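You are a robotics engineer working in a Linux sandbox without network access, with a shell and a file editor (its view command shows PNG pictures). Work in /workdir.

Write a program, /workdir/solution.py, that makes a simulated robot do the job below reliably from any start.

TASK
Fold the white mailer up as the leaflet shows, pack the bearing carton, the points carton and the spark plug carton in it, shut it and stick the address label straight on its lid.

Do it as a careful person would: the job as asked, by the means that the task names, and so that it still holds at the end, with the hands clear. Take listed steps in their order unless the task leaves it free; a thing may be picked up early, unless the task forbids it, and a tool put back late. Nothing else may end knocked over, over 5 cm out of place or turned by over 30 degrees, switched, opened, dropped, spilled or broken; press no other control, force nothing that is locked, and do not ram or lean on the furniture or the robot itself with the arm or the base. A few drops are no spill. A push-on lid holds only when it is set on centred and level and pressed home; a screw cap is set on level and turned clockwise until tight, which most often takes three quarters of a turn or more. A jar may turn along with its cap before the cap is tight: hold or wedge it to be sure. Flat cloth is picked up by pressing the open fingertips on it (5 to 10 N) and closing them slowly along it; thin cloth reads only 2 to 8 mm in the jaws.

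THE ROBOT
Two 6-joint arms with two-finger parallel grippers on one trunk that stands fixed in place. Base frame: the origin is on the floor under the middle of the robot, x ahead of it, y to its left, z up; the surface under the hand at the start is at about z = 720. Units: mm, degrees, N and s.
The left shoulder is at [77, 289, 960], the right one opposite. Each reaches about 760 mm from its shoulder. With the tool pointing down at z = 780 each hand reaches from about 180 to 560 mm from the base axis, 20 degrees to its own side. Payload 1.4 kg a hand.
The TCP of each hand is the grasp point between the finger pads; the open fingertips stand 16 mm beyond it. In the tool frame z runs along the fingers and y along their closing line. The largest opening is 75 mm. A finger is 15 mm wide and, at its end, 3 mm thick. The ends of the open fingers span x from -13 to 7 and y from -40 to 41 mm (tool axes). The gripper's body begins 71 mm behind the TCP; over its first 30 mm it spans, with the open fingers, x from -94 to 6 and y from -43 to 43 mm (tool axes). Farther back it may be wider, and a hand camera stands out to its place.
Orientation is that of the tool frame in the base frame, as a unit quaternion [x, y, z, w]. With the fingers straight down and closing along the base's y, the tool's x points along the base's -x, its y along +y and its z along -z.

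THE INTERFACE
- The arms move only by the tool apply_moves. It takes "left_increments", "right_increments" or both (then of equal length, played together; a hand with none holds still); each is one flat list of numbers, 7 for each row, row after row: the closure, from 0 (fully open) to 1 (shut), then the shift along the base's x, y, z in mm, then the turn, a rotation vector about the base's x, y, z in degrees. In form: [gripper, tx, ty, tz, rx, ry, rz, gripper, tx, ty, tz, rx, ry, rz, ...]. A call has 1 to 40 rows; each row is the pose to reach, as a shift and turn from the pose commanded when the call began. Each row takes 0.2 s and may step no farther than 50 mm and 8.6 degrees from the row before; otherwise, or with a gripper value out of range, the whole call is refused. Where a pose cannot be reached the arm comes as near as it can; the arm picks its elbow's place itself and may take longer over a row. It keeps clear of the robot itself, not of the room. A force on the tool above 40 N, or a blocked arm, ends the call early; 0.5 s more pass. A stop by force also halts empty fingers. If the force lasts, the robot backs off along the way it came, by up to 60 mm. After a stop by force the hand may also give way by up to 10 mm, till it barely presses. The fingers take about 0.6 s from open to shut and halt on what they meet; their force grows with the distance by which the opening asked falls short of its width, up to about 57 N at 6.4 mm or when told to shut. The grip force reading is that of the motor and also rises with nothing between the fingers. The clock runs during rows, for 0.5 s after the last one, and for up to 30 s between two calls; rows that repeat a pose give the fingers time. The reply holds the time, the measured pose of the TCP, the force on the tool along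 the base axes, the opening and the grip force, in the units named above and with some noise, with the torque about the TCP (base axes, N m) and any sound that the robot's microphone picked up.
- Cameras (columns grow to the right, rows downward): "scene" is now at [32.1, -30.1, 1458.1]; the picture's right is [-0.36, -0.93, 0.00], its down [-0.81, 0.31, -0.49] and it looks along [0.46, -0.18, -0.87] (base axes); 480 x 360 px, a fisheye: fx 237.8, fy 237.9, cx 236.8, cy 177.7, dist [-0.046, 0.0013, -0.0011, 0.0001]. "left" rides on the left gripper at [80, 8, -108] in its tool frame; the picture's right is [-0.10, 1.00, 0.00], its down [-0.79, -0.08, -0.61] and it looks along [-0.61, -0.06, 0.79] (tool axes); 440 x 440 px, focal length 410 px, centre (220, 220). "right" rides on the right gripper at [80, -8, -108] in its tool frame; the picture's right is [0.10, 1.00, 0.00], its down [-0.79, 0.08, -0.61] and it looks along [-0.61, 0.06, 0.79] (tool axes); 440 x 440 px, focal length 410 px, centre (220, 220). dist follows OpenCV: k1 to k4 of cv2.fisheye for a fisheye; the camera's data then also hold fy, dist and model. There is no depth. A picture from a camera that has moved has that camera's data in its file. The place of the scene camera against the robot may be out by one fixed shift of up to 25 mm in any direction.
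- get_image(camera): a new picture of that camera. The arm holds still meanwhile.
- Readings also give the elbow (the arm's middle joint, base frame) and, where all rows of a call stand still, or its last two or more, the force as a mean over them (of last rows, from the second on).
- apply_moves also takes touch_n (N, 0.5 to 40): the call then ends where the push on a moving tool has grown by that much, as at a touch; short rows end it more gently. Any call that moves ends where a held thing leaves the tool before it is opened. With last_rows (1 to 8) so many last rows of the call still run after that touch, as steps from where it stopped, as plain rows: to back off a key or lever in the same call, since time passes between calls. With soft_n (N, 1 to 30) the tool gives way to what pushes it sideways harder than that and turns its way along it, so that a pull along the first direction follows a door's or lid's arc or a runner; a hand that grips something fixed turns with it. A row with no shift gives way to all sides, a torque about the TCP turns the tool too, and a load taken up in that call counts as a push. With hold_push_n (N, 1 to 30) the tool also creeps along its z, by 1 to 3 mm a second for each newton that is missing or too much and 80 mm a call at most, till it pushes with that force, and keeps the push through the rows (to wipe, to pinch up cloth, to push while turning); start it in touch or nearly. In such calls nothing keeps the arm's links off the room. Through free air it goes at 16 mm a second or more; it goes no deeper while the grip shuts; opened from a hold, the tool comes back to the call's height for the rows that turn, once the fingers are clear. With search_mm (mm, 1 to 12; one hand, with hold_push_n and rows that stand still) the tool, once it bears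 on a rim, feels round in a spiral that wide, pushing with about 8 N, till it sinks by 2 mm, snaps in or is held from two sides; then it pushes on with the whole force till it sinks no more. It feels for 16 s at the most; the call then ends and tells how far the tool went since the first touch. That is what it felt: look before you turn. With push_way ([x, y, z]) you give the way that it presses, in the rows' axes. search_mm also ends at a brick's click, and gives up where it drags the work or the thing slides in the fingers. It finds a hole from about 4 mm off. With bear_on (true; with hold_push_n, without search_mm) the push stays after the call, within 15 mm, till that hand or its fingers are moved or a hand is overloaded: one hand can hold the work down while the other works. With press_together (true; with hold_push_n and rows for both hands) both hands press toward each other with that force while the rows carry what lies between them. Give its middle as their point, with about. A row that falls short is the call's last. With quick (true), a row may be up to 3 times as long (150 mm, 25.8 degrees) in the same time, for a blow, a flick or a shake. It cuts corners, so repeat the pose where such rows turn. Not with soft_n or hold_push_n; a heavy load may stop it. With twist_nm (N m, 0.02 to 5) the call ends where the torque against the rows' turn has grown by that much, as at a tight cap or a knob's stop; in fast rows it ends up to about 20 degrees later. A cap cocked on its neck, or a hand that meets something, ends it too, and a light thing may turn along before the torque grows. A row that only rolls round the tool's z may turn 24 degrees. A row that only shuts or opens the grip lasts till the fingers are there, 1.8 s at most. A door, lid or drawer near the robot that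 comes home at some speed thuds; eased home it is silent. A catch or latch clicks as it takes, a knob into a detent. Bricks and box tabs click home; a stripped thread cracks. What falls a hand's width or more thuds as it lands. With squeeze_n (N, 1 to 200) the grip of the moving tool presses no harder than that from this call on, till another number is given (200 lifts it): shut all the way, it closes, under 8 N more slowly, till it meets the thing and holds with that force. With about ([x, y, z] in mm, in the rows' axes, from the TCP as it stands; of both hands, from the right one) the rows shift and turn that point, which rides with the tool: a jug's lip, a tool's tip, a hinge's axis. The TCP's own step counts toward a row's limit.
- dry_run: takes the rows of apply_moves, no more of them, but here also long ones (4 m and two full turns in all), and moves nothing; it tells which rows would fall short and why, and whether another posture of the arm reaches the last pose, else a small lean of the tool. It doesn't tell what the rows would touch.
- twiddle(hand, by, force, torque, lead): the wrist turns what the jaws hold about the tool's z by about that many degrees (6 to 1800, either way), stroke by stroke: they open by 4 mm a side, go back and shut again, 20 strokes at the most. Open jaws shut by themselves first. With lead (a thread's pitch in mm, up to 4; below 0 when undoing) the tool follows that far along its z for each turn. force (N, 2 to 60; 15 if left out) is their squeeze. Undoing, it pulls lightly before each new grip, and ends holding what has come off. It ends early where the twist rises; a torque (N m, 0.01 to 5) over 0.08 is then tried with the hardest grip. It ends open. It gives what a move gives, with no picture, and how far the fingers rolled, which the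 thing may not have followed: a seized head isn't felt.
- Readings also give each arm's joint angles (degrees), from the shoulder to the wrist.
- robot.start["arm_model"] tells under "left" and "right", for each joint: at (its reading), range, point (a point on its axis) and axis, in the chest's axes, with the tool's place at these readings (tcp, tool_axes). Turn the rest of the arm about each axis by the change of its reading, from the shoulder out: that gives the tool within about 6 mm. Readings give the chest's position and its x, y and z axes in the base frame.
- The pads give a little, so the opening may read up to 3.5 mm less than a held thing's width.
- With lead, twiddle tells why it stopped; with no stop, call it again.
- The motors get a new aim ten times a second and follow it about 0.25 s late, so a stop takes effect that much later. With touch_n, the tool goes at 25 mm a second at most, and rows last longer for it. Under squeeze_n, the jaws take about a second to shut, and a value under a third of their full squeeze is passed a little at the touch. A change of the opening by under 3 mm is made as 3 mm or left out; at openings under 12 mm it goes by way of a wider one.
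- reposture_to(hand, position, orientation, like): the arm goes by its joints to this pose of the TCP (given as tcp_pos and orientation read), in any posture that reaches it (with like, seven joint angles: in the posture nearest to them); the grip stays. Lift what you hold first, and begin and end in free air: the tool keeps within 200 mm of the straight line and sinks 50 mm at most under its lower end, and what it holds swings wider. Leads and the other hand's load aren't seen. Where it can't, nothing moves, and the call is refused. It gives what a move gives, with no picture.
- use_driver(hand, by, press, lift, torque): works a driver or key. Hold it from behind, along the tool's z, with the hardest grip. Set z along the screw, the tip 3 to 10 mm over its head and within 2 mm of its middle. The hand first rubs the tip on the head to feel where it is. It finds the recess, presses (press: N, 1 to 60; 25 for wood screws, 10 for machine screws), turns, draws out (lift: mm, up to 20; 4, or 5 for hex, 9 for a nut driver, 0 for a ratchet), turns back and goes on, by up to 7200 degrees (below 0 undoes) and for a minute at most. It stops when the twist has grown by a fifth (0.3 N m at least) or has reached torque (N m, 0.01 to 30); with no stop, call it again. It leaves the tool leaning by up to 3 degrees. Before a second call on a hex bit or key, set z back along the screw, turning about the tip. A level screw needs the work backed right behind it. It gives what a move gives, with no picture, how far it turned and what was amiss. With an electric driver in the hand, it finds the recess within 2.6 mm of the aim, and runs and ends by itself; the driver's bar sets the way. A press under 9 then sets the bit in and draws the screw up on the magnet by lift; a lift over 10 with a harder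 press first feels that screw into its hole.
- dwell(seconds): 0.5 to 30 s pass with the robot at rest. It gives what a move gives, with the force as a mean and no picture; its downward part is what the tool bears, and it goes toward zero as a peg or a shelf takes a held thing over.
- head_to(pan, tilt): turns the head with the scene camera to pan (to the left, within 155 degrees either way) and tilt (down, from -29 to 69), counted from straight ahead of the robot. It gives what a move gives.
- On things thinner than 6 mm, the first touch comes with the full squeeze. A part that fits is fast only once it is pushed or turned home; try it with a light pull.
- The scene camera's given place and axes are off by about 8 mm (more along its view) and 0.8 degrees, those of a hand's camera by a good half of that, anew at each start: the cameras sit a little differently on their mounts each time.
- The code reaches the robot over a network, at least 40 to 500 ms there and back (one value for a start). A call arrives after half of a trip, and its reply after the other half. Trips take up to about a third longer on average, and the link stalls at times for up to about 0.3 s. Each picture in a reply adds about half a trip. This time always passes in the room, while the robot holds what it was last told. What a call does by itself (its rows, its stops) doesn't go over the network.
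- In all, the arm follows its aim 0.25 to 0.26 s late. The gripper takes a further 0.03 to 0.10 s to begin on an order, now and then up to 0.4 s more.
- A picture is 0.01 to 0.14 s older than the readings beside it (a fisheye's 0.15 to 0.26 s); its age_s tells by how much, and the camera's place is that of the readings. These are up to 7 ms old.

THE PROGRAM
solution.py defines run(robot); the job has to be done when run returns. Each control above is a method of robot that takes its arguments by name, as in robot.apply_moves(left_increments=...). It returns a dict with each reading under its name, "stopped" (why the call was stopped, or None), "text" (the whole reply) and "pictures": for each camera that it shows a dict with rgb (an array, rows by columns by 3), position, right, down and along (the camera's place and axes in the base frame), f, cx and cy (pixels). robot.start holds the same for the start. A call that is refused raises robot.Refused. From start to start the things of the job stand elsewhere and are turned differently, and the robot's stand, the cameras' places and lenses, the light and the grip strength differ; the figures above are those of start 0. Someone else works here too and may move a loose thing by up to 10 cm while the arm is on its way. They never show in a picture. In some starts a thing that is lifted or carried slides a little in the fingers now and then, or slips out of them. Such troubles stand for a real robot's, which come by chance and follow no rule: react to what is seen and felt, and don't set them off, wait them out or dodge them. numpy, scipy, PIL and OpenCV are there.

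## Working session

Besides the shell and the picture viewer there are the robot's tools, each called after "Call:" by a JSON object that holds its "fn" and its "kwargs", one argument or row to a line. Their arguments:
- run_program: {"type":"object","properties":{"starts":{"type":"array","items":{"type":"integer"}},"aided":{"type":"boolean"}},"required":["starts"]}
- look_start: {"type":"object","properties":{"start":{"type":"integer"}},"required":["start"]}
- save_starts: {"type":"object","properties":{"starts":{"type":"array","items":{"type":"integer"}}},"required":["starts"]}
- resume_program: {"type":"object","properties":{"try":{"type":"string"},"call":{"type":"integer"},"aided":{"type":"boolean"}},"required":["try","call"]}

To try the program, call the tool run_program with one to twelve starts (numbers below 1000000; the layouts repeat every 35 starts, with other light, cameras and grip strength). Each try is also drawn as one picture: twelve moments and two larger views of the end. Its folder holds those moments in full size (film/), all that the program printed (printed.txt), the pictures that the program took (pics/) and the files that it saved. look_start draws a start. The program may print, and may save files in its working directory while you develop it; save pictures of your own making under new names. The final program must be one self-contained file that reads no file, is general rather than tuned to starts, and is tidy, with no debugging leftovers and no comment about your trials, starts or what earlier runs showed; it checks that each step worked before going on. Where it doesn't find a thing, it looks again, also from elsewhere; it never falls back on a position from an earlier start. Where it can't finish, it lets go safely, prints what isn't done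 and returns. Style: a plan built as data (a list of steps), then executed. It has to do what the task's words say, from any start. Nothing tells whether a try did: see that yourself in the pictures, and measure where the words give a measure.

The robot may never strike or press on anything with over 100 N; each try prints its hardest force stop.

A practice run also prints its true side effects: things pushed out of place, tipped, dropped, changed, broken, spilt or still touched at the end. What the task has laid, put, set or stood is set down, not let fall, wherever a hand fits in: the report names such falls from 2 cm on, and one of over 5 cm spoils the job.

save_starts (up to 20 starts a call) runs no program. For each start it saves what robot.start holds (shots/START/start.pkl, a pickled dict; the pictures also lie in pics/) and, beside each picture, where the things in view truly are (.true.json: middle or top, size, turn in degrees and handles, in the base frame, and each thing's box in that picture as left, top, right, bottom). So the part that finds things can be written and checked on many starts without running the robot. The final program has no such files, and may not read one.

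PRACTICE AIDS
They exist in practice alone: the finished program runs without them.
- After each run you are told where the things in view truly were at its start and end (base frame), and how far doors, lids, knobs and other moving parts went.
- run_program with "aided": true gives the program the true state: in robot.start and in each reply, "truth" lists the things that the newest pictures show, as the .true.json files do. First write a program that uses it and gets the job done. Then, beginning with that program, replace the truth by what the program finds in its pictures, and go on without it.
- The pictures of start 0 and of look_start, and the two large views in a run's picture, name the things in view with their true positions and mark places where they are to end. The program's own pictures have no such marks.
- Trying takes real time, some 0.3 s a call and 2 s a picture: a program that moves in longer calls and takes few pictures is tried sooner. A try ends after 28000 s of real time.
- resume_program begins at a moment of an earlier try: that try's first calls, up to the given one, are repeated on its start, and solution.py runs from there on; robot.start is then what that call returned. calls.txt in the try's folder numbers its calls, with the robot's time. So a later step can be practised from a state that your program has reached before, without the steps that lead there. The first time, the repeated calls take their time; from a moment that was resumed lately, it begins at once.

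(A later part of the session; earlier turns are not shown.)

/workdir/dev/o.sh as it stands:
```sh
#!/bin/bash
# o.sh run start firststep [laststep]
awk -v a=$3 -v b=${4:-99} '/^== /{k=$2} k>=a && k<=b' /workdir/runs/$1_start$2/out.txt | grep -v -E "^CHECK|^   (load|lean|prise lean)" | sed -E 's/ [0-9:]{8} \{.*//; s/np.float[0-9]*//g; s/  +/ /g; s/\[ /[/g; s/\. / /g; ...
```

Call:
{"fn": "run_program", "kwargs": {
  "starts": [10,22,23,26,28,29,30,31,32,34,11,19],
  "aided": true
}}

```text
start 10: the program ran to its end; ended at 963 s after 490 calls; force stops 0; side effects: none; picture: runs/104_start10/film.png
truly, at the start (base frame, mm): white mailer middle [393.0, 84.0, 721.0], turned -98.0 degrees; bearing carton middle [230.0, 126.0, 729.0], turned 79.0 degrees; white mailer inside top [397.0, 84.0, 723.0], turned -98.0 degrees; points carton middle [468.0, -229.0, 730.0], turned 122.0 degrees; spark plug carton middle [269.0, 331.0, 732.0], turned -75.0 degrees; address label middle [367.0, -410.0, 795.0], turned -101.0 degrees; white mailer right inner wall middle [366.0, -115.0, 721.0], turned to 0.0 degrees (shut 90.0, open 0.0); white mailer right wall top middle [370.0, -82.0, 721.0], turned to 0.0 degrees (shut 90.0, open 0.0); white mailer right outer wall middle [375.0, -49.0, 721.0], turned to 0.0 degrees (shut 90.0, open 0.0); white mailer right front ear middle [286.0, -30.0, 721.0], turned to -0.0 degrees (shut 90.0, open 0.0); white mailer right back ear middle [466.0, -54.0, 721.0], turned to 0.0 degrees (shut 90.0, open 0.0); white mailer left front ear middle [319.0, 222.0, 721.0], turned to -0.0 degrees (shut 90.0, open 0.0); white mailer front wall middle [302.0, 96.0, 721.0], turned to 0.0 degrees (shut 90.0, open 0.0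); label feeder middle [404.0, -417.0, 757.0], turned -101.0 degrees; white mailer left outer wall middle [410.0, 217.0, 721.0], turned to 0.0 degrees (shut 90.0, open 0.0); white mailer left wall top middle [415.0, 251.0, 721.0], turned to 0.0 degrees (shut 90.0, open 0.0)
truly, at the end (base frame, mm): white mailer middle [419.0, 40.0, 722.0], turned -88.0 degrees; bearing carton middle [413.0, 402.0, 729.0], turned 20.0 degrees; white mailer inside top [423.0, 40.0, 723.0], turned -88.0 degrees; points carton middle [526.0, -322.0, 730.0], turned 110.0 degrees; spark plug carton middle [529.0, 358.0, 732.0], turned 0.0 degrees; address label middle [367.0, -410.0, 795.0], turned -101.0 degrees; label feeder middle [404.0, -417.0, 757.0], turned -101.0 degrees; white mailer left inner wall middle [412.0, 239.0, 731.0], turned to 19.7 degrees (shut 90.0, open 0.0); white mailer left wall top middle [413.0, 208.0, 722.0], turned to -0.4 degrees (shut 90.0, open 0.0); white mailer left front ear middle [324.0, 164.0, 722.0], turned to 0.0 degrees (shut 90.0, open 0.0); white mailer left outer wall middle [414.0, 174.0, 722.0], turned to 0.0 degrees (shut 90.0, open 0.0); white mailer right inner wall middle [427.0, -159.0, 732.0], turned to 20.4 degrees (shut 90.0, open 0.0)
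truly, parts that move: white mailer right inner wall turns from 90 (shut) to 0 (open) degrees: 0 at the start, 0 to 42.3 on the way, 20.4 at the end; white mailer right wall top turns from 90 (shut) to 0 (open) degrees: 0 at the start, -0.4 to 0.7 on the way, 0.6 at the end; white mailer right outer wall turns from 90 (shut) to 0 (open) degrees: 0 at the start, 0 to 0.1 on the way, 0 at the end; white mailer right front ear turns from 90 (shut) to 0 (open) degrees: -0 at the start, -0 to -0 on the way, 0 at the end; white mailer right back ear turns from 90 (shut) to 0 (open) degrees: 0 at the start, 0 to 0 on the way, 0 at the end; white mailer left front ear turns from 90 (shut) to 0 (open) degrees: -0 at the start, -0 to -0 on the way, 0 at the end; white mailer front wall turns from 90 (shut) to 0 (open) degrees: 0 at the start, 0 to 2.3 on the way, 0 at the end; white mailer left outer wall turns from 90 (shut) to 0 (open) degrees: 0 at the start, 0 to 0.1 on the way, 0 at the end
Trouble as I tried to lift the front wall's edge: the edge slipped from the finger.
Trouble as I tried to lift the front wall's edge: the edge slipped from the finger.
Trouble as I tried to lift the front wall's edge: the edge slipped from the finger.
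GAVE UP lift the front wall's edge

start 22: the program ran to its end; ended at 3139 s after 1654 calls; force stops 0; side effects: none; picture: runs/104_start22/film.png
truly, at the start (base frame, mm): white mailer middle [511.0, 171.0, 721.0], turned -155.0 degrees; bearing carton middle [509.0, 510.0, 729.0], turned -103.0 degrees; white mailer inside top [512.0, 167.0, 723.0], turned -155.0 degrees; points carton middle [377.0, -37.0, 730.0], turned 72.0 degrees; spark plug carton middle [412.0, 362.0, 732.0], turned -145.0 degrees; address label middle [526.0, -206.0, 795.0], turned -95.0 degrees; white mailer front wall middle [472.0, 254.0, 721.0], turned to 0.0 degrees (shut 90.0, open 0.0); white mailer right front ear middle [357.0, 200.0, 721.0], turned to -0.0 degrees (shut 90.0, open 0.0); white mailer left front ear middle [588.0, 307.0, 721.0], turned to -0.0 degrees (shut 90.0, open 0.0); white mailer right outer wall middle [389.0, 115.0, 721.0], turned to 0.0 degrees (shut 90.0, open 0.0); white mailer right wall top middle [358.0, 101.0, 721.0], turned to 0.0 degrees (shut 90.0, open 0.0); white mailer right inner wall middle [328.0, 87.0, 721.0], turned to 0.0 degrees (shut 90.0, open 0.0); white mailer left outer wall middle [632.0, 227.0, 721.0], turned to 0.0 degrees (shut 90.0, open 0.0); label feeder middle [564.0, -209.0, 757.0], turned -95.0 degrees; white mailer left wall top middle [663.0, 242.0, 721.0], turned to 0.0 degrees (shut 90.0, open 0.0); white mailer back wall middle [549.0, 87.0, 721.0], turned to -0.0 degrees (shut 90.0, open 0.0)
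truly, at the end (base frame, mm): address label middle [456.0, 52.0, 782.0], turned -92.0 degrees; white mailer left wall top middle [453.0, 176.0, 783.0], turned to 78.0 degrees (shut 90.0, open 0.0)
truly, parts that move: white mailer front wall turns from 90 (shut) to 0 (open) degrees: 0 at the start, 0 to 157.8 on the way, 89.4 at the end; white mailer right front ear turns from 90 (shut) to 0 (open) degrees: -0 at the start, -68.1 to 164.8 on the way, 89.5 at the end; white mailer left front ear turns from 90 (shut) to 0 (open) degrees: -0 at the start, -68.1 to 162 on the way, 89.6 at the end; white mailer right outer wall turns from 90 (shut) to 0 (open) degrees: 0 at the start, 0 to 90.7 on the way, 89.6 at the end; white mailer right wall top turns from 90 (shut) to 0 (open) degrees: 0 at the start, -0.4 to 98 on the way, 89.8 at the end; white mailer right inner wall turns from 90 (shut) to 0 (open) degrees: 0 at the start, 0 to 109.9 on the way, 89.6 at the end; white mailer left outer wall turns from 90 (shut) to 0 (open) degrees: 0 at the start, 0 to 90.6 on the way, 89.7 at the end; white mailer left wall top turns from 90 (shut) to 0 (open) degrees: 0 at the start, -0.1 to 82.5 on the way, 78 at the end
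Trouble as I tried to lift the front wall's edge: the edge slipped from the finger.
The mailer is done

start 23: the program ran to its end; ended at 2924 s after 1664 calls; force stops 1, the hardest at 41 N; side effects: none; picture: runs/104_start23/film.png
truly, at the start (base frame, mm): white mailer middle [394.0, 14.0, 721.0], turned -75.0 degrees; bearing carton middle [459.0, 245.0, 729.0], turned 159.0 degrees; white mailer inside top [398.0, 15.0, 723.0], turned -75.0 degrees; points carton middle [249.0, -391.0, 730.0], turned 151.0 degrees; spark plug carton middle [448.0, 362.0, 732.0], turned -12.0 degrees; address label middle [352.0, -346.0, 795.0], turned -59.0 degrees; white mailer left front ear middle [273.0, 113.0, 721.0], turned to -0.0 degrees (shut 90.0, open 0.0); white mailer left outer wall middle [358.0, 144.0, 721.0], turned to 0.0 degrees (shut 90.0, open 0.0); white mailer left wall top middle [349.0, 176.0, 721.0], turned to 0.0 degrees (shut 90.0, open 0.0); white mailer left inner wall middle [341.0, 208.0, 721.0], turned to 0.0 degrees (shut 90.0, open 0.0); white mailer right front ear middle [340.0, -133.0, 721.0], turned to -0.0 degrees (shut 90.0, open 0.0); white mailer front wall middle [305.0, -10.0, 721.0], turned to 0.0 degrees (shut 90.0, open 0.0); white mailer left back ear middle [448.0, 161.0, 721.0], turned to 0.0 degrees (shut 90.0, open 0.0); white mailer right outer wall middle [429.0, -115.0, 721.0], turned to 0.0 degrees (shut 90.0, open 0.0); label feeder middle [385.0, -326.0, 757.0], turned -59.0 degrees; white mailer right wall top middle [438.0, -148.0, 721.0], turned to 0.0 degrees (shut 90.0, open 0.0)
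truly, at the end (base frame, mm): address label middle [305.0, -393.0, 720.0], turned -51.0 degrees; label feeder middle [385.0, -326.0, 757.0], turned -59.0 degrees
truly, parts that move: white mailer left front ear turns from 90 (shut) to 0 (open) degrees: -0 at the start, -52.9 to 163.6 on the way, 89.8 at the end; white mailer left outer wall turns from 90 (shut) to 0 (open) degrees: 0 at the start, -0.1 to 90.6 on the way, 89.6 at the end; white mailer left wall top turns from 90 (shut) to 0 (open) degrees: 0 at the start, -0.3 to 86.9 on the way, 79.6 at the end; white mailer left inner wall turns from 90 (shut) to 0 (open) degrees: 0 at the start, 0 to 111.4 on the way, 99.7 at the end; white mailer right front ear turns from 90 (shut) to 0 (open) degrees: -0 at the start, -52.9 to 167.7 on the way, 89.5 at the end; white mailer front wall turns from 90 (shut) to 0 (open) degrees: 0 at the start, 0 to 153.2 on the way, 89.4 at the end; white mailer left back ear turns from 90 (shut) to 0 (open) degrees: 0 at the start, -31.4 to 162.8 on the way, 89.6 at the end; white mailer right outer wall turns from 90 (shut) to 0 (open) degrees: 0 at the start, 0 to 90.7 on the way, 89.5 at the end
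Trouble as I tried to lift the front wall's edge: the edge slipped from the finger.
Trouble as I tried to pack the bearing carton: the bearing carton isn't in the fingers.
Trouble as I tried to pack the points carton: the points carton isn't in the fingers.
Trouble as I tried to pack the spark plug carton: the spark plug carton isn't in the fingers.
Trouble as I tried to stick the label on: the label isn't where it was.
Trouble as I tried to stick the label on: the label isn't where it was.
Trouble as I tried to stick the label on: the label isn't where it was.
GAVE UP stick the label on

start 26: the program ran to its end; ended at 2823 s after 1746 calls; force stops 0; side effects: pk label is still touched; picture: runs/104_start26/film.png
truly, at the start (base frame, mm): white mailer middle [377.0, -30.0, 721.0], turned -96.0 degrees; bearing carton middle [580.0, 225.0, 729.0], turned 2.0 degrees; white mailer inside top [381.0, -31.0, 723.0], turned -96.0 degrees; points carton middle [427.0, -455.0, 730.0], turned -11.0 degrees; spark plug carton middle [397.0, 281.0, 732.0], turned -27.0 degrees; address label middle [411.0, -348.0, 795.0], turned -74.0 degrees; white mailer right outer wall middle [362.0, -164.0, 721.0], turned to 0.0 degrees (shut 90.0, open 0.0); white mailer right wall top middle [358.0, -197.0, 721.0], turned to 0.0 degrees (shut 90.0, open 0.0); white mailer right inner wall middle [354.0, -230.0, 721.0], turned to 0.0 degrees (shut 90.0, open 0.0); white mailer right front ear middle [272.0, -147.0, 721.0], turned to -0.0 degrees (shut 90.0, open 0.0); white mailer right back ear middle [453.0, -167.0, 721.0], turned to 0.0 degrees (shut 90.0, open 0.0); label feeder middle [448.0, -337.0, 757.0], turned -74.0 degrees; white mailer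 left front ear middle [301.0, 106.0, 721.0], turned to -0.0 degrees (shut 90.0, open 0.0); white mailer left outer wall middle [392.0, 103.0, 721.0], turned to 0.0 degrees (shut 90.0, open 0.0); white mailer front wall middle [286.0, -20.0, 721.0], turned to 0.0 degrees (shut 90.0, open 0.0); white mailer left wall top middle [396.0, 136.0, 721.0], turned to 0.0 degrees (shut 90.0, open 0.0)
truly, at the end (base frame, mm): address label middle [209.0, -532.0, 896.0], turned -46.0 degrees; label feeder middle [448.0, -337.0, 757.0], turned -74.0 degrees; white mailer left wall top middle [397.0, 174.0, 783.0], turned to 81.8 degrees (shut 90.0, open 0.0)
truly, parts that move: white mailer right outer wall turns from 90 (shut) to 0 (open) degrees: 0 at the start, 0 to 90.7 on the way, 89.7 at the end; white mailer right wall top turns from 90 (shut) to 0 (open) degrees: 0 at the start, -0.3 to 81.9 on the way, 79.8 at the end; white mailer right inner wall turns from 90 (shut) to 0 (open) degrees: 0 at the start, 0 to 113.6 on the way, 99.4 at the end; white mailer right front ear turns from 90 (shut) to 0 (open) degrees: -0 at the start, -72.1 to 168.4 on the way, 90 at the end; white mailer right back ear turns from 90 (shut) to 0 (open) degrees: 0 at the start, -45.9 to 167.6 on the way, 89.6 at the end; white mailer left front ear turns from 90 (shut) to 0 (open) degrees: -0 at the start, -72.1 to 163.3 on the way, 89.5 at the end; white mailer left outer wall turns from 90 (shut) to 0 (open) degrees: 0 at the start, 0 to 90.6 on the way, 89.6 at the end; white mailer front wall turns from 90 (shut) to 0 (open) degrees: 0 at the start, 0 to 159 on the way, 89.2 at the end
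Trouble as I tried to lay the mailer ready: the bearing carton isn't where it was.
Trouble as I tried to pack the points carton: the points carton isn't in the fingers.
Trouble as I tried to pack the spark plug carton: the spark plug carton isn't in the fingers.
Trouble as I tried to stick the label on: the mailer has been moved.
Trouble as I tried to stick the label on: the label isn't found.
Trouble as I tried to stick the label on: the label isn't found.
GAVE UP stick the label on

start 28: the program ran to its end; ended at 2748 s after 1701 calls; force stops 0; side effects: none; picture: runs/104_start28/film.png
truly, at the start (base frame, mm): white mailer middle [513.0, 39.0, 721.0], turned 153.0 degrees; bearing carton middle [593.0, 340.0, 729.0], turned 23.0 degrees; white mailer inside top [511.0, 35.0, 723.0], turned 153.0 degrees; points carton middle [327.0, -318.0, 730.0], turned 18.0 degrees; spark plug carton middle [502.0, 377.0, 732.0], turned 145.0 degrees; address label middle [508.0, -360.0, 795.0], turned -90.0 degrees; white mailer right lid wing middle [327.0, -72.0, 721.0], turned to 0.0 degrees (shut 90.0, open 0.0); white mailer right back ear middle [358.0, 16.0, 721.0], turned to 0.0 degrees (shut 90.0, open 0.0); white mailer lid middle [430.0, -123.0, 721.0], turned to -0.0 degrees (shut 90.0, open 0.0); white mailer tuck flap middle [390.0, -201.0, 721.0], turned to -0.0 degrees (shut 90.0, open 0.0); white mailer right inner wall middle [334.0, 131.0, 721.0], turned to 0.0 degrees (shut 90.0, open 0.0); white mailer back wall middle [471.0, -43.0, 721.0], turned to -0.0 degrees (shut 90.0, open 0.0); white mailer right wall top middle [364.0, 115.0, 721.0], turned to 0.0 degrees (shut 90.0, open 0.0); white mailer right outer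 wall middle [394.0, 100.0, 721.0], turned to 0.0 degrees (shut 90.0, open 0.0); white mailer right front ear middle [441.0, 178.0, 721.0], turned to -0.0 degrees (shut 90.0, open 0.0); white mailer left lid wing middle [531.0, -177.0, 721.0], turned to 0.0 degrees (shut 90.0, open 0.0)
truly, at the end (base frame, mm): address label middle [426.0, -10.0, 782.0], turned -90.0 degrees; label feeder middle [546.0, -360.0, 757.0], turned -90.0 degrees
truly, parts that move: white mailer right lid wing turns from 90 (shut) to 0 (open) degrees: 0 at the start, 0 to 172 on the way, 103.2 at the end; white mailer right back ear turns from 90 (shut) to 0 (open) degrees: 0 at the start, -32.7 to 166.3 on the way, 89.6 at the end; white mailer lid turns from 90 (shut) to 0 (open) degrees: -0 at the start, -16.2 to 91.2 on the way, 91.2 at the end; white mailer tuck flap turns from 90 (shut) to 0 (open) degrees: -0 at the start, -0 to 115.5 on the way, 88.3 at the end; white mailer right inner wall turns from 90 (shut) to 0 (open) degrees: 0 at the start, 0 to 109.6 on the way, 90.5 at the end; white mailer back wall turns from 90 (shut) to 0 (open) degrees: -0 at the start, -0 to 149.1 on the way, 91 at the end; white mailer right wall top turns from 90 (shut) to 0 (open) degrees: 0 at the start, -0.3 to 93.1 on the way, 88.8 at the end; white mailer right outer wall turns from 90 (shut) to 0 (open) degrees: 0 at the start, 0 to 90.7 on the way, 89.6 at the end
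Trouble as I tried to roll the left wall over: the side wall's tabs don't click.
The mailer is done

start 29: the program ran to its end; ended at 843 s after 408 calls; force stops 0; side effects: none; picture: runs/104_start29/film.png
truly, at the start (base frame, mm): white mailer middle [427.0, -9.0, 721.0], turned -148.0 degrees; bearing carton middle [474.0, 259.0, 729.0], turned 61.0 degrees; white mailer inside top [429.0, -12.0, 723.0], turned -148.0 degrees; points carton middle [348.0, -418.0, 730.0], turned -6.0 degrees; spark plug carton middle [472.0, 389.0, 732.0], turned -166.0 degrees; address label middle [462.0, -402.0, 795.0], turned -63.0 degrees; white mailer front wall middle [378.0, 69.0, 721.0], turned to 0.0 degrees (shut 90.0, open 0.0); white mailer right front ear middle [270.0, 0.0, 721.0], turned to -0.0 degrees (shut 90.0, open 0.0); white mailer right wall top middle [285.0, -98.0, 721.0], turned to 0.0 degrees (shut 90.0, open 0.0); white mailer right outer wall middle [313.0, -80.0, 721.0], turned to 0.0 degrees (shut 90.0, open 0.0); white mailer right inner wall middle [257.0, -116.0, 721.0], turned to 0.0 degrees (shut 90.0, open 0.0); white mailer right back ear middle [368.0, -153.0, 721.0], turned to 0.0 degrees (shut 90.0, open 0.0); white mailer left front ear middle [486.0, 136.0, 721.0], turned to -0.0 degrees (shut 90.0, open 0.0); white mailer right lid wing middle [428.0, -225.0, 721.0], turned to 0.0 degrees (shut 90.0, open 0.0); white mailer back wall middle [476.0, -86.0, 721.0], turned to -0.0 degrees (shut 90.0, open 0.0); white mailer left outer wall middle [540.0, 63.0, 721.0], turned to 0.0 degrees (shut 90.0, open 0.0)
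truly, at the end (base frame, mm): white mailer middle [402.0, 22.0, 722.0], turned -94.0 degrees; bearing carton middle [334.0, 356.0, 729.0], turned 39.0 degrees; white mailer inside top [406.0, 21.0, 723.0], turned -94.0 degrees; points carton middle [348.0, -418.0, 730.0], turned -6.0 degrees; spark plug carton middle [472.0, 389.0, 732.0], turned -166.0 degrees; address label middle [462.0, -402.0, 795.0], turned -63.0 degrees; label feeder middle [496.0, -385.0, 757.0], turned -63.0 degrees; white mailer left inner wall middle [418.0, 220.0, 732.0], turned to 20.4 degrees (shut 90.0, open 0.0); white mailer left front ear middle [322.0, 156.0, 722.0], turned to 0.3 degrees (shut 90.0, open 0.0); white mailer right inner wall middle [387.0, -177.0, 732.0], turned to 20.2 degrees (shut 90.0, open 0.0); white mailer left wall top middle [416.0, 189.0, 722.0], turned to -0.2 degrees (shut 90.0, open 0.0)
truly, parts that move: white mailer front wall turns from 90 (shut) to 0 (open) degrees: 0 at the start, 0 to 2 on the way, 0 at the end; white mailer right front ear turns from 90 (shut) to 0 (open) degrees: -0 at the start, -0 to 0.1 on the way, 0 at the end; white mailer right wall top turns from 90 (shut) to 0 (open) degrees: 0 at the start, -0.2 to 0.9 on the way, -0.2 at the end; white mailer right outer wall turns from 90 (shut) to 0 (open) degrees: 0 at the start, -0.1 to 0.1 on the way, 0 at the end; white mailer right inner wall turns from 90 (shut) to 0 (open) degrees: 0 at the start, 0 to 42 on the way, 20.2 at the end; white mailer right back ear turns from 90 (shut) to 0 (open) degrees: 0 at the start, 0 to 0.1 on the way, 0 at the end; white mailer left front ear turns from 90 (shut) to 0 (open) degrees: -0 at the start, -0 to 0.3 on the way, 0.3 at the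 end; white mailer right lid wing turns from 90 (shut) to 0 (open) degrees: 0 at the start, 0 to 0 on the way, 0 at the end
Trouble as I tried to lift the front wall's edge: the edge slipped from the finger.
Trouble as I tried to lift the front wall's edge: the edge slipped from the finger.
Trouble as I tried to lift the front wall's edge: the edge slipped from the finger.
GAVE UP lift the front wall's edge

start 30: the program ran to its end; ended at 383 s after 269 calls; force stops 0; side effects: none; picture: runs/104_start30/film.png
truly, at the start (base frame, mm): white mailer middle [392.0, -21.0, 721.0], turned -117.0 degrees; bearing carton middle [399.0, 387.0, 729.0], turned 108.0 degrees; white mailer inside top [395.0, -23.0, 723.0], turned -117.0 degrees; points carton middle [357.0, -433.0, 730.0], turned -108.0 degrees; spark plug carton middle [271.0, 161.0, 732.0], turned -115.0 degrees; address label middle [513.0, -354.0, 795.0], turned -115.0 degrees; white mailer right wall top middle [317.0, -171.0, 721.0], turned to 0.0 degrees (shut 90.0, open 0.0); white mailer right inner wall middle [302.0, -201.0, 721.0], turned to 0.0 degrees (shut 90.0, open 0.0); white mailer right outer wall middle [332.0, -141.0, 721.0], turned to 0.0 degrees (shut 90.0, open 0.0); white mailer right front ear middle [254.0, -94.0, 721.0], turned to -0.0 degrees (shut 90.0, open 0.0); white mailer front wall middle [310.0, 20.0, 721.0], turned to 0.0 degrees (shut 90.0, open 0.0); white mailer right back ear middle [416.0, -175.0, 721.0], turned to 0.0 degrees (shut 90.0, open 0.0); white mailer left front ear middle [367.0, 134.0, 721.0], turned to -0.0 degrees (shut 90.0, open 0.0); white mailer left outer wall middle [451.0, 99.0, 721.0], turned to 0.0 degrees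 (shut 90.0, open 0.0); white mailer back wall middle [474.0, -62.0, 721.0], turned to -0.0 degrees (shut 90.0, open 0.0); white mailer right lid wing middle [505.0, -205.0, 721.0], turned to 0.0 degrees (shut 90.0, open 0.0)
truly, at the end (base frame, mm): white mailer middle [392.0, -21.0, 721.0], turned -117.0 degrees; bearing carton middle [399.0, 387.0, 729.0], turned 108.0 degrees; white mailer inside top [395.0, -23.0, 723.0], turned -117.0 degrees; points carton middle [357.0, -433.0, 730.0], turned -108.0 degrees; spark plug carton middle [447.0, 301.0, 732.0], turned -179.0 degrees; address label middle [513.0, -354.0, 795.0], turned -115.0 degrees; white mailer right inner wall middle [302.0, -201.0, 721.0], turned to 0.0 degrees (shut 90.0, open 0.0); label feeder middle [548.0, -370.0, 757.0], turned -115.0 degrees; white mailer right wall top middle [317.0, -171.0, 721.0], turned to 0.0 degrees (shut 90.0, open 0.0); white mailer right outer wall middle [332.0, -141.0, 721.0], turned to 0.0 degrees (shut 90.0, open 0.0); white mailer right back ear middle [416.0, -175.0, 721.0], turned to 0.0 degrees (shut 90.0, open 0.0)
truly, parts that move: white mailer right wall top turns from 90 (shut) to 0 (open) degrees: 0 at the start, 0 to 0 on the way, 0 at the end; white mailer right inner wall turns from 90 (shut) to 0 (open) degrees: 0 at the start, 0 to 0 on the way, 0 at the end; white mailer right outer wall turns from 90 (shut) to 0 (open) degrees: 0 at the start, 0 to 0 on the way, 0 at the end; white mailer right front ear turns from 90 (shut) to 0 (open) degrees: -0 at the start, -0 to -0 on the way, -0 at the end; white mailer front wall turns from 90 (shut) to 0 (open) degrees: 0 at the start, 0 to 0 on the way, 0 at the end; white mailer right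 back ear turns from 90 (shut) to 0 (open) degrees: 0 at the start, 0 to 0 on the way, 0 at the end; white mailer left front ear turns from 90 (shut) to 0 (open) degrees: -0 at the start, -0 to -0 on the way, -0 at the end; white mailer left outer wall turns from 90 (shut) to 0 (open) degrees: 0 at the start, 0 to 0 on the way, 0 at the end
Trouble as I tried to lay the mailer ready: the spark plug carton doesn't get down.
Trouble as I tried to lay the mailer ready: the spark plug carton doesn't get down.
Trouble as I tried to lay the mailer ready: the spark plug carton doesn't get down.
GAVE UP lay the mailer ready

start 31: the program ran to its end; ended at 2699 s after 1676 calls; force stops 1, the hardest at 40 N; side effects: pk label is still touched; picture: runs/104_start31/film.png
truly, at the start (base frame, mm): white mailer middle [380.0, -12.0, 721.0], turned -66.0 degrees; bearing carton middle [583.0, 279.0, 729.0], turned 85.0 degrees; white mailer inside top [383.0, -11.0, 723.0], turned -66.0 degrees; spark plug carton middle [424.0, 270.0, 732.0], turned -91.0 degrees; address label middle [446.0, -386.0, 795.0], turned -100.0 degrees; white mailer left outer wall middle [326.0, 111.0, 721.0], turned to 0.0 degrees (shut 90.0, open 0.0); white mailer left wall top middle [313.0, 142.0, 721.0], turned to 0.0 degrees (shut 90.0, open 0.0); white mailer right front ear middle [348.0, -165.0, 721.0], turned to -0.0 degrees (shut 90.0, open 0.0); white mailer front wall middle [296.0, -49.0, 721.0], turned to 0.0 degrees (shut 90.0, open 0.0); white mailer left inner wall middle [299.0, 172.0, 721.0], turned to 0.0 degrees (shut 90.0, open 0.0); white mailer left front ear middle [246.0, 68.0, 721.0], turned to -0.0 degrees (shut 90.0, open 0.0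); white mailer left back ear middle [412.0, 141.0, 721.0], turned to 0.0 degrees (shut 90.0, open 0.0); white mailer right outer wall middle [434.0, -135.0, 721.0], turned to 0.0 degrees (shut 90.0, open 0.0); white mailer right wall top middle [447.0, -166.0, 721.0], turned to 0.0 degrees (shut 90.0, open 0.0); white mailer right inner wall middle [460.0, -197.0, 721.0], turned to 0.0 degrees (shut 90.0, open 0.0); white mailer back wall middle [464.0, 25.0, 721.0], turned to -0.0 degrees (shut 90.0, open 0.0)
truly, at the end (base frame, mm): address label middle [262.0, -475.0, 893.0], turned -176.0 degrees; label feeder middle [484.0, -392.0, 757.0], turned -100.0 degrees
truly, parts that move: white mailer left outer wall turns from 90 (shut) to 0 (open) degrees: 0 at the start, -0.1 to 90.6 on the way, 89.6 at the end; white mailer left wall top turns from 90 (shut) to 0 (open) degrees: 0 at the start, -0.2 to 98.8 on the way, 87.9 at the end; white mailer right front ear turns from 90 (shut) to 0 (open) degrees: -0 at the start, -72.3 to 168.1 on the way, 89.5 at the end; white mailer front wall turns from 90 (shut) to 0 (open) degrees: 0 at the start, 0 to 159.1 on the way, 89.2 at the end; white mailer left inner wall turns from 90 (shut) to 0 (open) degrees: 0 at the start, 0 to 111.4 on the way, 91.4 at the end; white mailer left front ear turns from 90 (shut) to 0 (open) degrees: -0 at the start, -72.3 to 163.9 on the way, 89.5 at the end; white mailer left back ear turns from 90 (shut) to 0 (open) degrees: 0 at the start, -48.6 to 164.6 on the way, 89.6 at the end; white mailer right outer wall turns from 90 (shut) to 0 (open) degrees: 0 at the start, -0.1 to 90.7 on the way, 89.6 at the end
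Trouble as I tried to lift the front wall's edge: the edge slipped from the finger.
Trouble as I tried to stick the label on: the mailer has been moved.
Trouble as I tried to stick the label on: the label isn't found.
Trouble as I tried to stick the label on: the label isn't found.
GAVE UP stick the label on

start 32: the program ran to its end; ended at 2629 s after 1697 calls; force stops 0; side effects: none; picture: runs/104_start32/film.png
truly, at the start (base frame, mm): white mailer middle [398.0, 80.0, 721.0], turned -81.0 degrees; bearing carton middle [468.0, 318.0, 729.0], turned 62.0 degrees; white mailer inside top [402.0, 81.0, 723.0], turned -81.0 degrees; points carton middle [440.0, -279.0, 730.0], turned -17.0 degrees; spark plug carton middle [566.0, 379.0, 732.0], turned -151.0 degrees; address label middle [620.0, -198.0, 795.0], turned -95.0 degrees; white mailer left outer wall middle [377.0, 213.0, 721.0], turned to 0.0 degrees (shut 90.0, open 0.0); white mailer left front ear middle [289.0, 192.0, 721.0], turned to -0.0 degrees (shut 90.0, open 0.0); white mailer left wall top middle [372.0, 246.0, 721.0], turned to 0.0 degrees (shut 90.0, open 0.0); white mailer left inner wall middle [367.0, 279.0, 721.0], turned to 0.0 degrees (shut 90.0, open 0.0); white mailer left back ear middle [468.0, 220.0, 721.0], turned to 0.0 degrees (shut 90.0, open 0.0); white mailer front wall middle [307.0, 66.0, 721.0], turned to 0.0 degrees (shut 90.0, open 0.0); white mailer back wall middle [489.0, 95.0, 721.0], turned to -0.0 degrees (shut 90.0, open 0.0); white mailer right front ear middle [328.0, -59.0, 721.0], turned to -0.0 degrees (shut 90.0, open 0.0); white mailer left lid wing middle [561.0, 222.0, 721.0], turned to 0.0 degrees (shut 90.0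, open 0.0); white mailer right outer wall middle [419.0, -52.0, 721.0], turned to 0.0 degrees (shut 90.0, open 0.0)
truly, at the end (base frame, mm): address label middle [448.0, 32.0, 782.0], turned -90.0 degrees; white mailer left wall top middle [434.0, 148.0, 783.0], turned to 86.3 degrees (shut 90.0, open 0.0)
truly, parts that move: white mailer left outer wall turns from 90 (shut) to 0 (open) degrees: 0 at the start, 0 to 90.6 on the way, 89.6 at the end; white mailer left front ear turns from 90 (shut) to 0 (open) degrees: -0 at the start, -67.4 to 162.8 on the way, 89.5 at the end; white mailer left wall top turns from 90 (shut) to 0 (open) degrees: 0 at the start, -0.3 to 98 on the way, 86.3 at the end; white mailer left inner wall turns from 90 (shut) to 0 (open) degrees: 0 at the start, 0 to 110.6 on the way, 93 at the end; white mailer left back ear turns from 90 (shut) to 0 (open) degrees: 0 at the start, -29.5 to 162.2 on the way, 89.6 at the end; white mailer front wall turns from 90 (shut) to 0 (open) degrees: 0 at the start, 0 to 157.6 on the way, 89.4 at the end; white mailer back wall turns from 90 (shut) to 0 (open) degrees: -0 at the start, -0 to 148.4 on the way, 91 at the end; white mailer right front ear turns from 90 (shut) to 0 (open) degrees: -0 at the start, -67.4 to 170.5 on the way, 89.5 at the end
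Trouble as I tried to pack the spark plug carton: the spark plug carton isn't in the fingers.
The mailer is done

start 34: the program ran to its end; ended at 392 s after 273 calls; force stops 0; side effects: none; picture: runs/104_start34/film.png
truly, at the start (base frame, mm): white mailer middle [459.0, -95.0, 721.0], turned -2.0 degrees; bearing carton middle [451.0, 394.0, 729.0], turned -117.0 degrees; white mailer inside top [459.0, -91.0, 723.0], turned -2.0 degrees; points carton middle [275.0, -342.0, 730.0], turned -4.0 degrees; spark plug carton middle [280.0, 291.0, 732.0], turned -53.0 degrees; white mailer left lid wing middle [350.0, 92.0, 721.0], turned to 0.0 degrees (shut 90.0, open 0.0); white mailer tuck flap middle [466.0, 174.0, 721.0], turned to -0.0 degrees (shut 90.0, open 0.0); white mailer lid middle [464.0, 87.0, 721.0], turned to -0.0 degrees (shut 90.0, open 0.0); white mailer left back ear middle [334.0, -1.0, 721.0], turned to 0.0 degrees (shut 90.0, open 0.0); white mailer back wall middle [462.0, -3.0, 721.0], turned to -0.0 degrees (shut 90.0, open 0.0); white mailer left front ear middle [329.0, -182.0, 721.0], turned to -0.0 degrees (shut 90.0, open 0.0); white mailer left wall top middle [291.0, -90.0, 721.0], turned to 0.0 degrees (shut 90.0, open 0.0); white mailer left inner wall middle [258.0, -90.0, 721.0], turned to 0.0 degrees (shut 90.0, open 0.0); white mailer left outer wall middle [325.0, -91.0, 721.0], turned to 0.0 degrees (shut 90.0, open 0.0); white mailer right lid wing middle [579.0, 85.0, 721.0], turned to 0.0 degrees (shut 90.0, open 0.0); white mailer front wall middle [457.0, -187.0, 721.0], turned to 0.0 degrees (shut 90.0, open 0.0)
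truly, at the end (base frame, mm): white mailer middle [459.0, -95.0, 721.0], turned -2.0 degrees; bearing carton middle [451.0, 394.0, 729.0], turned -117.0 degrees; white mailer inside top [459.0, -91.0, 723.0], turned -2.0 degrees; points carton middle [275.0, -342.0, 730.0], turned -4.0 degrees; spark plug carton middle [428.0, 302.0, 732.0], turned 0.0 degrees; address label middle [550.0, -326.0, 795.0], turned -59.0 degrees; white mailer left front ear middle [329.0, -182.0, 721.0], turned to -0.0 degrees (shut 90.0, open 0.0); label feeder middle [583.0, -306.0, 757.0], turned -59.0 degrees; white mailer front wall middle [457.0, -187.0, 721.0], turned to 0.0 degrees (shut 90.0, open 0.0)
truly, parts that move: white mailer left lid wing turns from 90 (shut) to 0 (open) degrees: 0 at the start, 0 to 0 on the way, 0 at the end; white mailer tuck flap turns from 90 (shut) to 0 (open) degrees: -0 at the start, -0 to -0 on the way, -0 at the end; white mailer lid turns from 90 (shut) to 0 (open) degrees: -0 at the start, -0 to -0 on the way, -0 at the end; white mailer left back ear turns from 90 (shut) to 0 (open) degrees: 0 at the start, 0 to 0 on the way, 0 at the end; white mailer back wall turns from 90 (shut) to 0 (open) degrees: -0 at the start, -0 to -0 on the way, -0 at the end; white mailer left front ear turns from 90 (shut) to 0 (open) degrees: -0 at the start, -0 to -0 on the way, -0 at the end; white mailer left wall top turns from 90 (shut) to 0 (open) degrees: 0 at the start, 0 to 0 on the way, 0 at the end; white mailer left inner wall turns from 90 (shut) to 0 (open) degrees: 0 at the start, 0 to 0 on the way, 0 at the end
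Trouble as I tried to lay the mailer ready: the spark plug carton doesn't get down.
Trouble as I tried to lay the mailer ready: the spark plug carton doesn't get down.
Trouble as I tried to lay the mailer ready: the spark plug carton doesn't get down.
GAVE UP lay the mailer ready

start 11: the program ran to its end; ended at 3267 s after 1596 calls; force stops 0; side effects: none; picture: runs/104_start11/film.png
truly, at the start (base frame, mm): white mailer middle [366.0, 42.0, 721.0], turned -64.0 degrees; bearing carton middle [428.0, 300.0, 729.0], turned 72.0 degrees; white mailer inside top [369.0, 44.0, 723.0], turned -64.0 degrees; points carton middle [315.0, -310.0, 730.0], turned 5.0 degrees; spark plug carton middle [335.0, 475.0, 732.0], turned -131.0 degrees; address label middle [400.0, -284.0, 795.0], turned -87.0 degrees; white mailer right front ear middle [339.0, -112.0, 721.0], turned to -0.0 degrees (shut 90.0, open 0.0); white mailer right wall top middle [439.0, -109.0, 721.0], turned to 0.0 degrees (shut 90.0, open 0.0); white mailer right outer wall middle [424.0, -79.0, 721.0], turned to 0.0 degrees (shut 90.0, open 0.0); white mailer right inner wall middle [453.0, -139.0, 721.0], turned to 0.0 degrees (shut 90.0, open 0.0); label feeder middle [438.0, -282.0, 757.0], turned -87.0 degrees; white mailer left outer wall middle [308.0, 163.0, 721.0], turned to 0.0 degrees (shut 90.0, open 0.0); white mailer left wall top middle [293.0, 193.0, 721.0], turned to 0.0 degrees (shut 90.0, open 0.0); white mailer left inner wall middle [278.0, 223.0, 721.0], turned to 0.0 degrees (shut 90.0, open 0.0); white mailer left front ear middle [229.0, 117.0, 721.0], turned to -0.0 degrees (shut 90.0, open 0.0); white mailer front wall middle [283.0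, 2.0, 721.0], turned to 0.0 degrees (shut 90.0, open 0.0)
truly, at the end (base frame, mm): address label middle [378.0, -290.0, 765.0], turned -85.0 degrees; label feeder middle [438.0, -282.0, 757.0], turned -87.0 degrees
truly, parts that move: white mailer right front ear turns from 90 (shut) to 0 (open) degrees: -0 at the start, -66.5 to 169.7 on the way, 89.6 at the end; white mailer right wall top turns from 90 (shut) to 0 (open) degrees: 0 at the start, -0.2 to 80.6 on the way, 77.5 at the end; white mailer right outer wall turns from 90 (shut) to 0 (open) degrees: 0 at the start, -0.1 to 90.7 on the way, 89.7 at the end; white mailer right inner wall turns from 90 (shut) to 0 (open) degrees: 0 at the start, 0 to 131.5 on the way, 101.7 at the end; white mailer left outer wall turns from 90 (shut) to 0 (open) degrees: 0 at the start, -0.1 to 90.7 on the way, 89.5 at the end; white mailer left wall top turns from 90 (shut) to 0 (open) degrees: 0 at the start, -0.3 to 96.9 on the way, 89.3 at the end; white mailer left inner wall turns from 90 (shut) to 0 (open) degrees: 0 at the start, 0 to 108.8 on the way, 90 at the end; white mailer left front ear turns from 90 (shut) to 0 (open) degrees: -0 at the start, -66.5 to 165.1 on the way, 89.5 at the end
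Trouble as I tried to pack the bearing carton: the bearing carton isn't in the fingers.
Trouble as I tried to stick the label on: the label isn't found.
Trouble as I tried to stick the label on: the label isn't found.
Trouble as I tried to stick the label on: the label isn't found.
GAVE UP stick the label on

start 19: the program ran to its end; ended at 3011 s after 1623 calls; force stops 0; side effects: none; picture: runs/104_start19/film.png
truly, at the start (base frame, mm): white mailer middle [478.0, 53.0, 721.0], turned -26.0 degrees; bearing carton middle [397.0, 309.0, 729.0], turned -157.0 degrees; white mailer inside top [480.0, 57.0, 723.0], turned -26.0 degrees; points carton middle [476.0, -175.0, 730.0], turned -136.0 degrees; spark plug carton middle [372.0, 438.0, 732.0], turned -102.0 degrees; address label middle [437.0, -361.0, 795.0], turned -78.0 degrees; label feeder middle [474.0, -353.0, 757.0], turned -78.0 degrees; white mailer left lid wing middle [454.0, 268.0, 721.0], turned to 0.0 degrees (shut 90.0, open 0.0); white mailer left back ear middle [403.0, 190.0, 721.0], turned to 0.0 degrees (shut 90.0, open 0.0); white mailer tuck flap middle [595.0, 296.0, 721.0], turned to -0.0 degrees (shut 90.0, open 0.0)
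truly, at the end (base frame, mm): address label middle [449.0, -11.0, 782.0], turned -90.0 degrees; label feeder middle [474.0, -353.0, 757.0], turned -78.0 degrees
truly, parts that move: white mailer left lid wing turns from 90 (shut) to 0 (open) degrees: 0 at the start, -13 to 172 on the way, 103.1 at the end; white mailer left back ear turns from 90 (shut) to 0 (open) degrees: 0 at the start, -48.7 to 163.1 on the way, 89.6 at the end; white mailer tuck flap turns from 90 (shut) to 0 (open) degrees: -0 at the start, -0 to 115.5 on the way, 88.4 at the end; white mailer left inner wall turns from 90 (shut) to 0 (open) degrees: 0 at the start, 0 to 110.6 on the way, 91.6 at the end; white mailer left wall top turns from 90 (shut) to 0 (open) degrees: 0 at the start, -0.3 to 98.4 on the way, 87.8 at the end; white mailer left outer wall turns from 90 (shut) to 0 (open) degrees: -0 at the start, -0.1 to 90.6 on the way, 89.6 at the end; white mailer back wall turns from 90 (shut) to 0 (open) degrees: -0 at the start, -0 to 153.3 on the way, 91 at the end; white mailer left front ear turns from 90 (shut) to 0 (open) degrees: -0 at the start, -53 to 163.2 on the way, 89.5 at the end
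Trouble as I tried to lay the mailer ready: the bearing carton doesn't get down.
Trouble as I tried to lift the front wall's edge: the edge slipped from the finger.
The mailer is done
```

```bash
cd /workdir; sed -n 1,100p src/f_fold.py
```

```text
# ---------------------------------------------------------------- folding

OUT, BACK = np.array([-1.0, 0, 0]), np.array([0, 1.0, 0])


def prise(job, arm, panel, reach, along, leans, camera, angle):
    """Lifts a panel's edge off the table: one finger stands behind its crease, the other closes on its edge."""
    hinge, behind = crease(panel, {}), 9
    span = min(reach + behind + 10, OPEN + 4)

    def leaning(lean, a, span=None, height=0, out=0):
        chord = np.array([reach * cos(a) + behind, reach * sin(a) - CARD])
        return (hinge @ shift(out - behind, along, CARD / 2 + height + 5 * abs(sin(lean)))
                @ ry(-np.degrees(np.arctan2(chord[1], chord[0])))
                @ tool(((span or np.linalg.norm(chord)) / 2, 0, 0), (0, sin(lean), -cos(lean)), (0, camera, 0)))

    lean = job.handiest(arm, leans, lambda lean: [leaning(lean, 0), leaning(lean, angle)])
    pose = partial(leaning, lean)
    press, squeeze = between(abs(lean), ((20, 22, 17), (38, 19, 15)))
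    squeeze += 3 * job.setbacks

    def push(down, lift):
        standing = rotate(hinge, (0, (down - lift) * sin(lean / 3.5), -down))
        return np.r_[standing + lift * UP, np.cross(rotate(hinge, (-(reach + behind) / 2, 0, 0)), standing - lift * UP)]

    job.swing(arm, Way(pose(0, span, 80), span - 4))
    job.confirm()
    #@ job.look(arm)
    job.move(arm, pose(0, span, 8))
    job.rig.settle(arm)
    press = min(press, MOST_GIVE / np.linalg.norm(arm.softness() @ rotate(job.frame, unit(push(1, 0)[:3]) * (arm.side, 1, 1))))
    #@ print('   prise press',round(press,1),lean)
    job.move(arm, pose(0, span), Way(push=push(press / 1.8, -press / 4)), speed=25)
    job.move(arm, Way(pose(0, reach + behind + 3), reach + behind - 4), speed=25, squeeze_n=squeeze)
    job.rig.grip(arm, 0, squeeze)
    #@ brief(job,'caught',arm,'')
    if arm.opening > 0.7 * reach:
        job.move(arm, *[Way(pose(a), push=push(press, 3)) for a in steps(0, angle, 6)], speed=25)
        job.rig.wait(8)
    lifted = arm.opening > 0.7 * reach
    #@ brief(job,'prised',arm,'','fW','Llidwing','LinW','LWtop','RinW','RWtop')
    job.move(arm, Way(push=push(8, 0)), speed=50)
    job.rig.grip(arm, span - 4)
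    job.move(arm, SLACK, pose(angle * 0.75, span, 12, 3), pose(angle / 2, span, 28, 10), pose(angle / 3, span, 60, 14), speed=50)
    job.stand_off(arm)
    if not lifted:
        raise Failed("the edge slipped from the finger")
    job.angles[panel.replace("left", arm.name)] = 0.56 * (angle - 9)


def prise_side(job, arm):
    prise(job, arm, "left inner", 59.2, 0, (-20,), 1, 44)


def prise_front(job, arm):
    prise(job, arm, "front", 61, -45, (20,), -1, 33)


def prise_wing(job, arm):
    prise(job, arm, "left wing", 52.2, -188, range(-18, -39, -4), 1, 36)


def hold_down(job, arm, point, width, lean, force=19):
    """Holds the mailer down at a point of its floor with a hand whose fingers run down along lean."""
    along = np.r_[lean, -np.sqrt(1 - np.dot(lean, lean))]
    aside = -unit(np.r_[lean, 0])
    pose = lambda height, back=0: tool(np.r_[point, height] + back * aside, along, aside)
    job.swing(arm, Way(pose(100, 20), width))
    job.confirm()
    job.move(arm, pose(55), pose(14, -6))
    job.rig.settle(arm)
    job.move(arm, pose(5), Way(push=force * np.r_[0.4 * along[:2], -1]), speed=40)
    job.confirm()
    return lambda: job.move(arm, SLACK, pose(20, 3), pose(70, 40), pose(120, 55), shift(x=-210) @ pose(130, 55))


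def hold_floor(job, arm, x):
    """Holds a mailer whose front and back walls stand down by its floor, with shut fingers."""
    pose = lambda height=0: shift(x, 0, 3 + height) @ heading(60, 57, 150)
    job.swing(arm, Way(pose(10) @ shift(z=-130), 0))
    job.confirm()
    job.move(arm, pose(10) @ shift(z=-130), pose(10))
    job.rig.settle(arm)
    job.move(arm, pose(), Way(push=(1, 1, -17)), speed=40)
    job.confirm()
    return lambda: job.move(arm, SLACK, pose(10), pose(10) @ shift(z=-130))


def fold_front(job, arm, top=148):
    """Raises the front wall with a finger under its edge, and creases it by bending it well past upright."""
    hinge = crease("front", {})

    def spot(a):
        """Where the finger bears on the wall, in the crease's frame."""
        return apply(ry(-a), (np.interp(a, (70, 110), (50, 46)), -45, -1.4))

    def fork(a, out=0, height=0, width=None):
        tilt, usual = between(a, ((15, 30, 24), (70, 14, 24), (80, 14, 28), (110, 14, 40)))
        along = unit((-sin(tilt), np.interp(a, (15, 35, 80, 105, 125), (0, -0.15, 0.05, 0.35, 0.7)), -cos(tilt)))
        point = apply(ry(-a), (61, -45, -1.4)) + 11 * along if a < 90 - tilt else spot(a)
```

```bash
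cd /workdir; for s in 10 29 22; do echo "#### $s"; W=200 dev/o.sh 104 $s 5 5 | cut -c1-170 | head -34; done
```

```text
#### 10
== 5 lift the front wall's edge
[347] at [406 38] -88.2 share 1.00 err [-11.3 0.4 0.8]
[350] at [406 38] -88.2 share 1.00 err [-11.3 0.1 0.8]
 prise press 22.0 20
[365] caught l [-46.4 -91.6 2.5] F[-0.7 -2.5 22.4] w61 g14 
[367] prised l [-43.7 -72.4 5 ] F[-0.4 2.2 12.7] w0 g11 fW=0 LinW=20 Llidwing=0 RWtop=0 [411,38,722] -88
 [369] left hand out of reach, approached as far as the arm can: row 1 (row 1: the arm can't take that pose from this posture; short by 0.0 mm and 3.0 degrees)
Trouble as I tried to lift the front wall's edge: the edge slipped from the finger.
[377] trouble l [-372.5 -64.8 190.2] F[0.6 -1.3 -0.6] w75 | fW=0 LbE=0 LfE=0 LinW=20 Llidwing=0 LoutW=0 LWtop=0 RinW=20 | [412, 38, 722] yaw -88 tilt 0
[389] at [401 38] -87.5 share 1.00 err [-11.2 0.4 0.5]
[392] at [401 38] -87.5 share 0.99 err [-11.3 -0.1 0.5]
 prise press 22.0 20
[407] caught l [-45.8 -92.4 2.9] F[-1.2 -2.3 21.1] w59 g16 
[409] prised l [-44.2 -78.1 4.6] F[-0.4 1.7 11.9] w0 g42 fW=0 LinW=20 Llidwing=0 RWtop=0 [406,38,722] -87
Trouble as I tried to lift the front wall's edge: the edge slipped from the finger.
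[418] trouble l [-372.2 -54.8 187.8] F[-0 0.4 -1.2] w74 | bW=0 fW=0 LbE=0 LfE=0 LinW=20 Llidwing=0 LoutW=0 LWtop=0 RinW=20 | [409, 38, 722] yaw -88 tilt 0
[430] at [397 39] -87.4 share 1.00 err [-12 0.7 0.6]
[442] dragged l [-140.9 83.9 3.9] F[-0 -4.8 8.4] w0 g38 
[442] dragged r [139 63 5.8] F[0.4 -4 9.6] w0 g42 
[447] at [409 40] -87.6 share 1.00 err [-11.3 0.8 0.4]
[450] at [409 40] -87.5 share 1.00 err [-11.2 0.5 0.5]
 prise press 22.0 20
[465] caught l [-45.4 -97.6 4 ] F[-1.8 -3.2 23.9] w48 g19 
[467] prised l [-43.6 -82.1 5.4] F[-0 1.2 11.7] w0 g0 fW=0 LinW=20 RinW=20 RWtop=1 [416,39,722] -87
Trouble as I tried to lift the front wall's edge: the edge slipped from the finger.
[476] trouble l [-373.1 -64.9 189.3] F[-0.3 -0.2 -1.2] w75 | fW=0 LbE=0 LfE=0 LinW=20 Llidwing=0 LoutW=0 LWtop=0 RinW=20 | [419, 40, 722] yaw -88 tilt 0
GAVE UP lift the front wall's edge
[490] failed | LfE=0 LinW=20 LoutW=0 LWtop=0 RinW=20 | [419, 40, 722] yaw -88 tilt 0
#### 29
== 5 lift the front wall's edge
[280] at [414 24] -93.9 share 1.00 err [6.2 2.5 1.1]
[283] at [414 24] -93.9 share 1.00 err [6.2 2.2 1.1]
 prise press 22.0 20
[298] caught l [-45 -88.5 4.6] F[-2 -3.2 22.1] w64 g12 
[301] prised l [-41.2 -71.3 6.1] F[-1 1.6 14.6] w0 g12 fW=0 LinW=20 RWtop=0 [402,21,722] -94
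Trouble as I tried to lift the front wall's edge: the edge slipped from the finger.
[310] trouble l [-363.8 -109.6 192 ] F[0.3 0.3 -0.9] w75 | fW=0 LbE=0 LfE=0 LinW=20 Llidwing=0 LoutW=0 LWtop=0 RinW=20 | [408, 22, 722] yaw -95 tilt 0
[322] at [414 25] -94.2 share 0.99 err [6.2 3 0.8]
[325] at [414 25] -94.2 share 1.00 err [6.3 2.9 0.8]
 prise press 22.0 20
[340] caught l [-46.3 -89.9 4.8] F[-1.6 -2.6 23.2] w59 g17 
[343] prised l [-41.7 -73.9 6.1] F[-0.9 1.4 14.5] w0 g44 fW=0 LinW=20 RWtop=0 [403,22,722] -94
Trouble as I tried to lift the front wall's edge: the edge slipped from the finger.
[352] trouble l [-363.5 -111.7 189.5] F[-0.2 0.6 -1.1] w74 | fW=0 LbE=0 LfE=0 LinW=20 Llidwing=0 LoutW=0 LWtop=0 RinW=20 | [404, 22, 722] yaw -94 tilt 0
[364] at [410 25] -93.8 share 1.00 err [5.8 2.8 0.2]
[367] at [410 25] -93.8 share 0.99 err [5.8 2.5 0.2]
 prise press 22.0 20
[382] caught l [-45.2 -96.4 5.8] F[-2 -3.8 24.9] w49 g19 
[385] prised l [-42.5 -80.1 6.2] F[-0.9 0.9 13.6] w0 g23 fW=0 LinW=20 RinW=20 RWtop=0 [399,22,722] -94
Trouble as I tried to lift the front wall's edge: the edge slipped from the finger.
[394] trouble l [-364.5 -107.1 190.5] F[0.5 0.1 -1.1] w75 | fW=0 LbE=0 LfE=0 LinW=20 Llidwing=0 LoutW=0 LWtop=0 RinW=20 | [402, 22, 722] yaw -94 tilt 0
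GAVE UP lift the front wall's edge
[408] failed | LfE=0 LinW=20 LWtop=0 RinW=20 | [402, 22, 722] yaw -94 tilt 0
#### 22
== 5 lift the front wall's edge
[368] at [395 35] -94.9 share 0.99 err [-11 -0.9 0.1]
[371] at [395 35] -94.8 share 0.99 err [-11.4 -1.2 0.2]
 prise press 22.0 20
[385] caught l [-47.2 -88.7 2.9] F[-1.2 -2.5 21 ] w64 g12 
[388] prised l [-42.6 -70.8 4.9] F[-0.6 2 13 ] w0 g44 fW=0 LinW=20 RinW=20 RWtop=0 [400,36,722] -94
Trouble as I tried to lift the front wall's edge: the edge slipped from the finger.
[397] trouble l [-362 -97.1 188.5] F[0.3 0.1 -1.1] w75 | fW=0 LbE=0 LfE=0 LinW=20 Llidwing=0 LoutW=0 LWtop=0 RinW=20 | [401, 36, 722] yaw -95 tilt 0
[409] at [390 35] -94.5 share 1.00 err [-10.9 -0.7 0.5]
[421] dragged l [-134.6 54.5 3.7] F[-0.9 -3.6 8.2] w0 g44 
[421] dragged r [142.3 79.5 3.3] F[0 -5.4 8.6] w0 g44 
[426] at [396 33] -93.9 share 0.98 err [-10.8 -0.3 0.1]
[429] at [396 32] -93.9 share 0.99 err [-10.9 -0.9 0.1]
 prise press 22.0 20
[443] caught l [-46.6 -91.5 3 ] F[-1.5 -2.9 21.6] w59 g16 
[446] prised l [-46.2 -88.7 18.9] F[-1.4 -0.9 19.5] w57 g17 fW=30 LinW=20 RinW=20 RWtop=0 [407,33,721] -94
[453] at [394 32] -93.5 share 0.97 err [-10.8 -0.8 0.5]
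```

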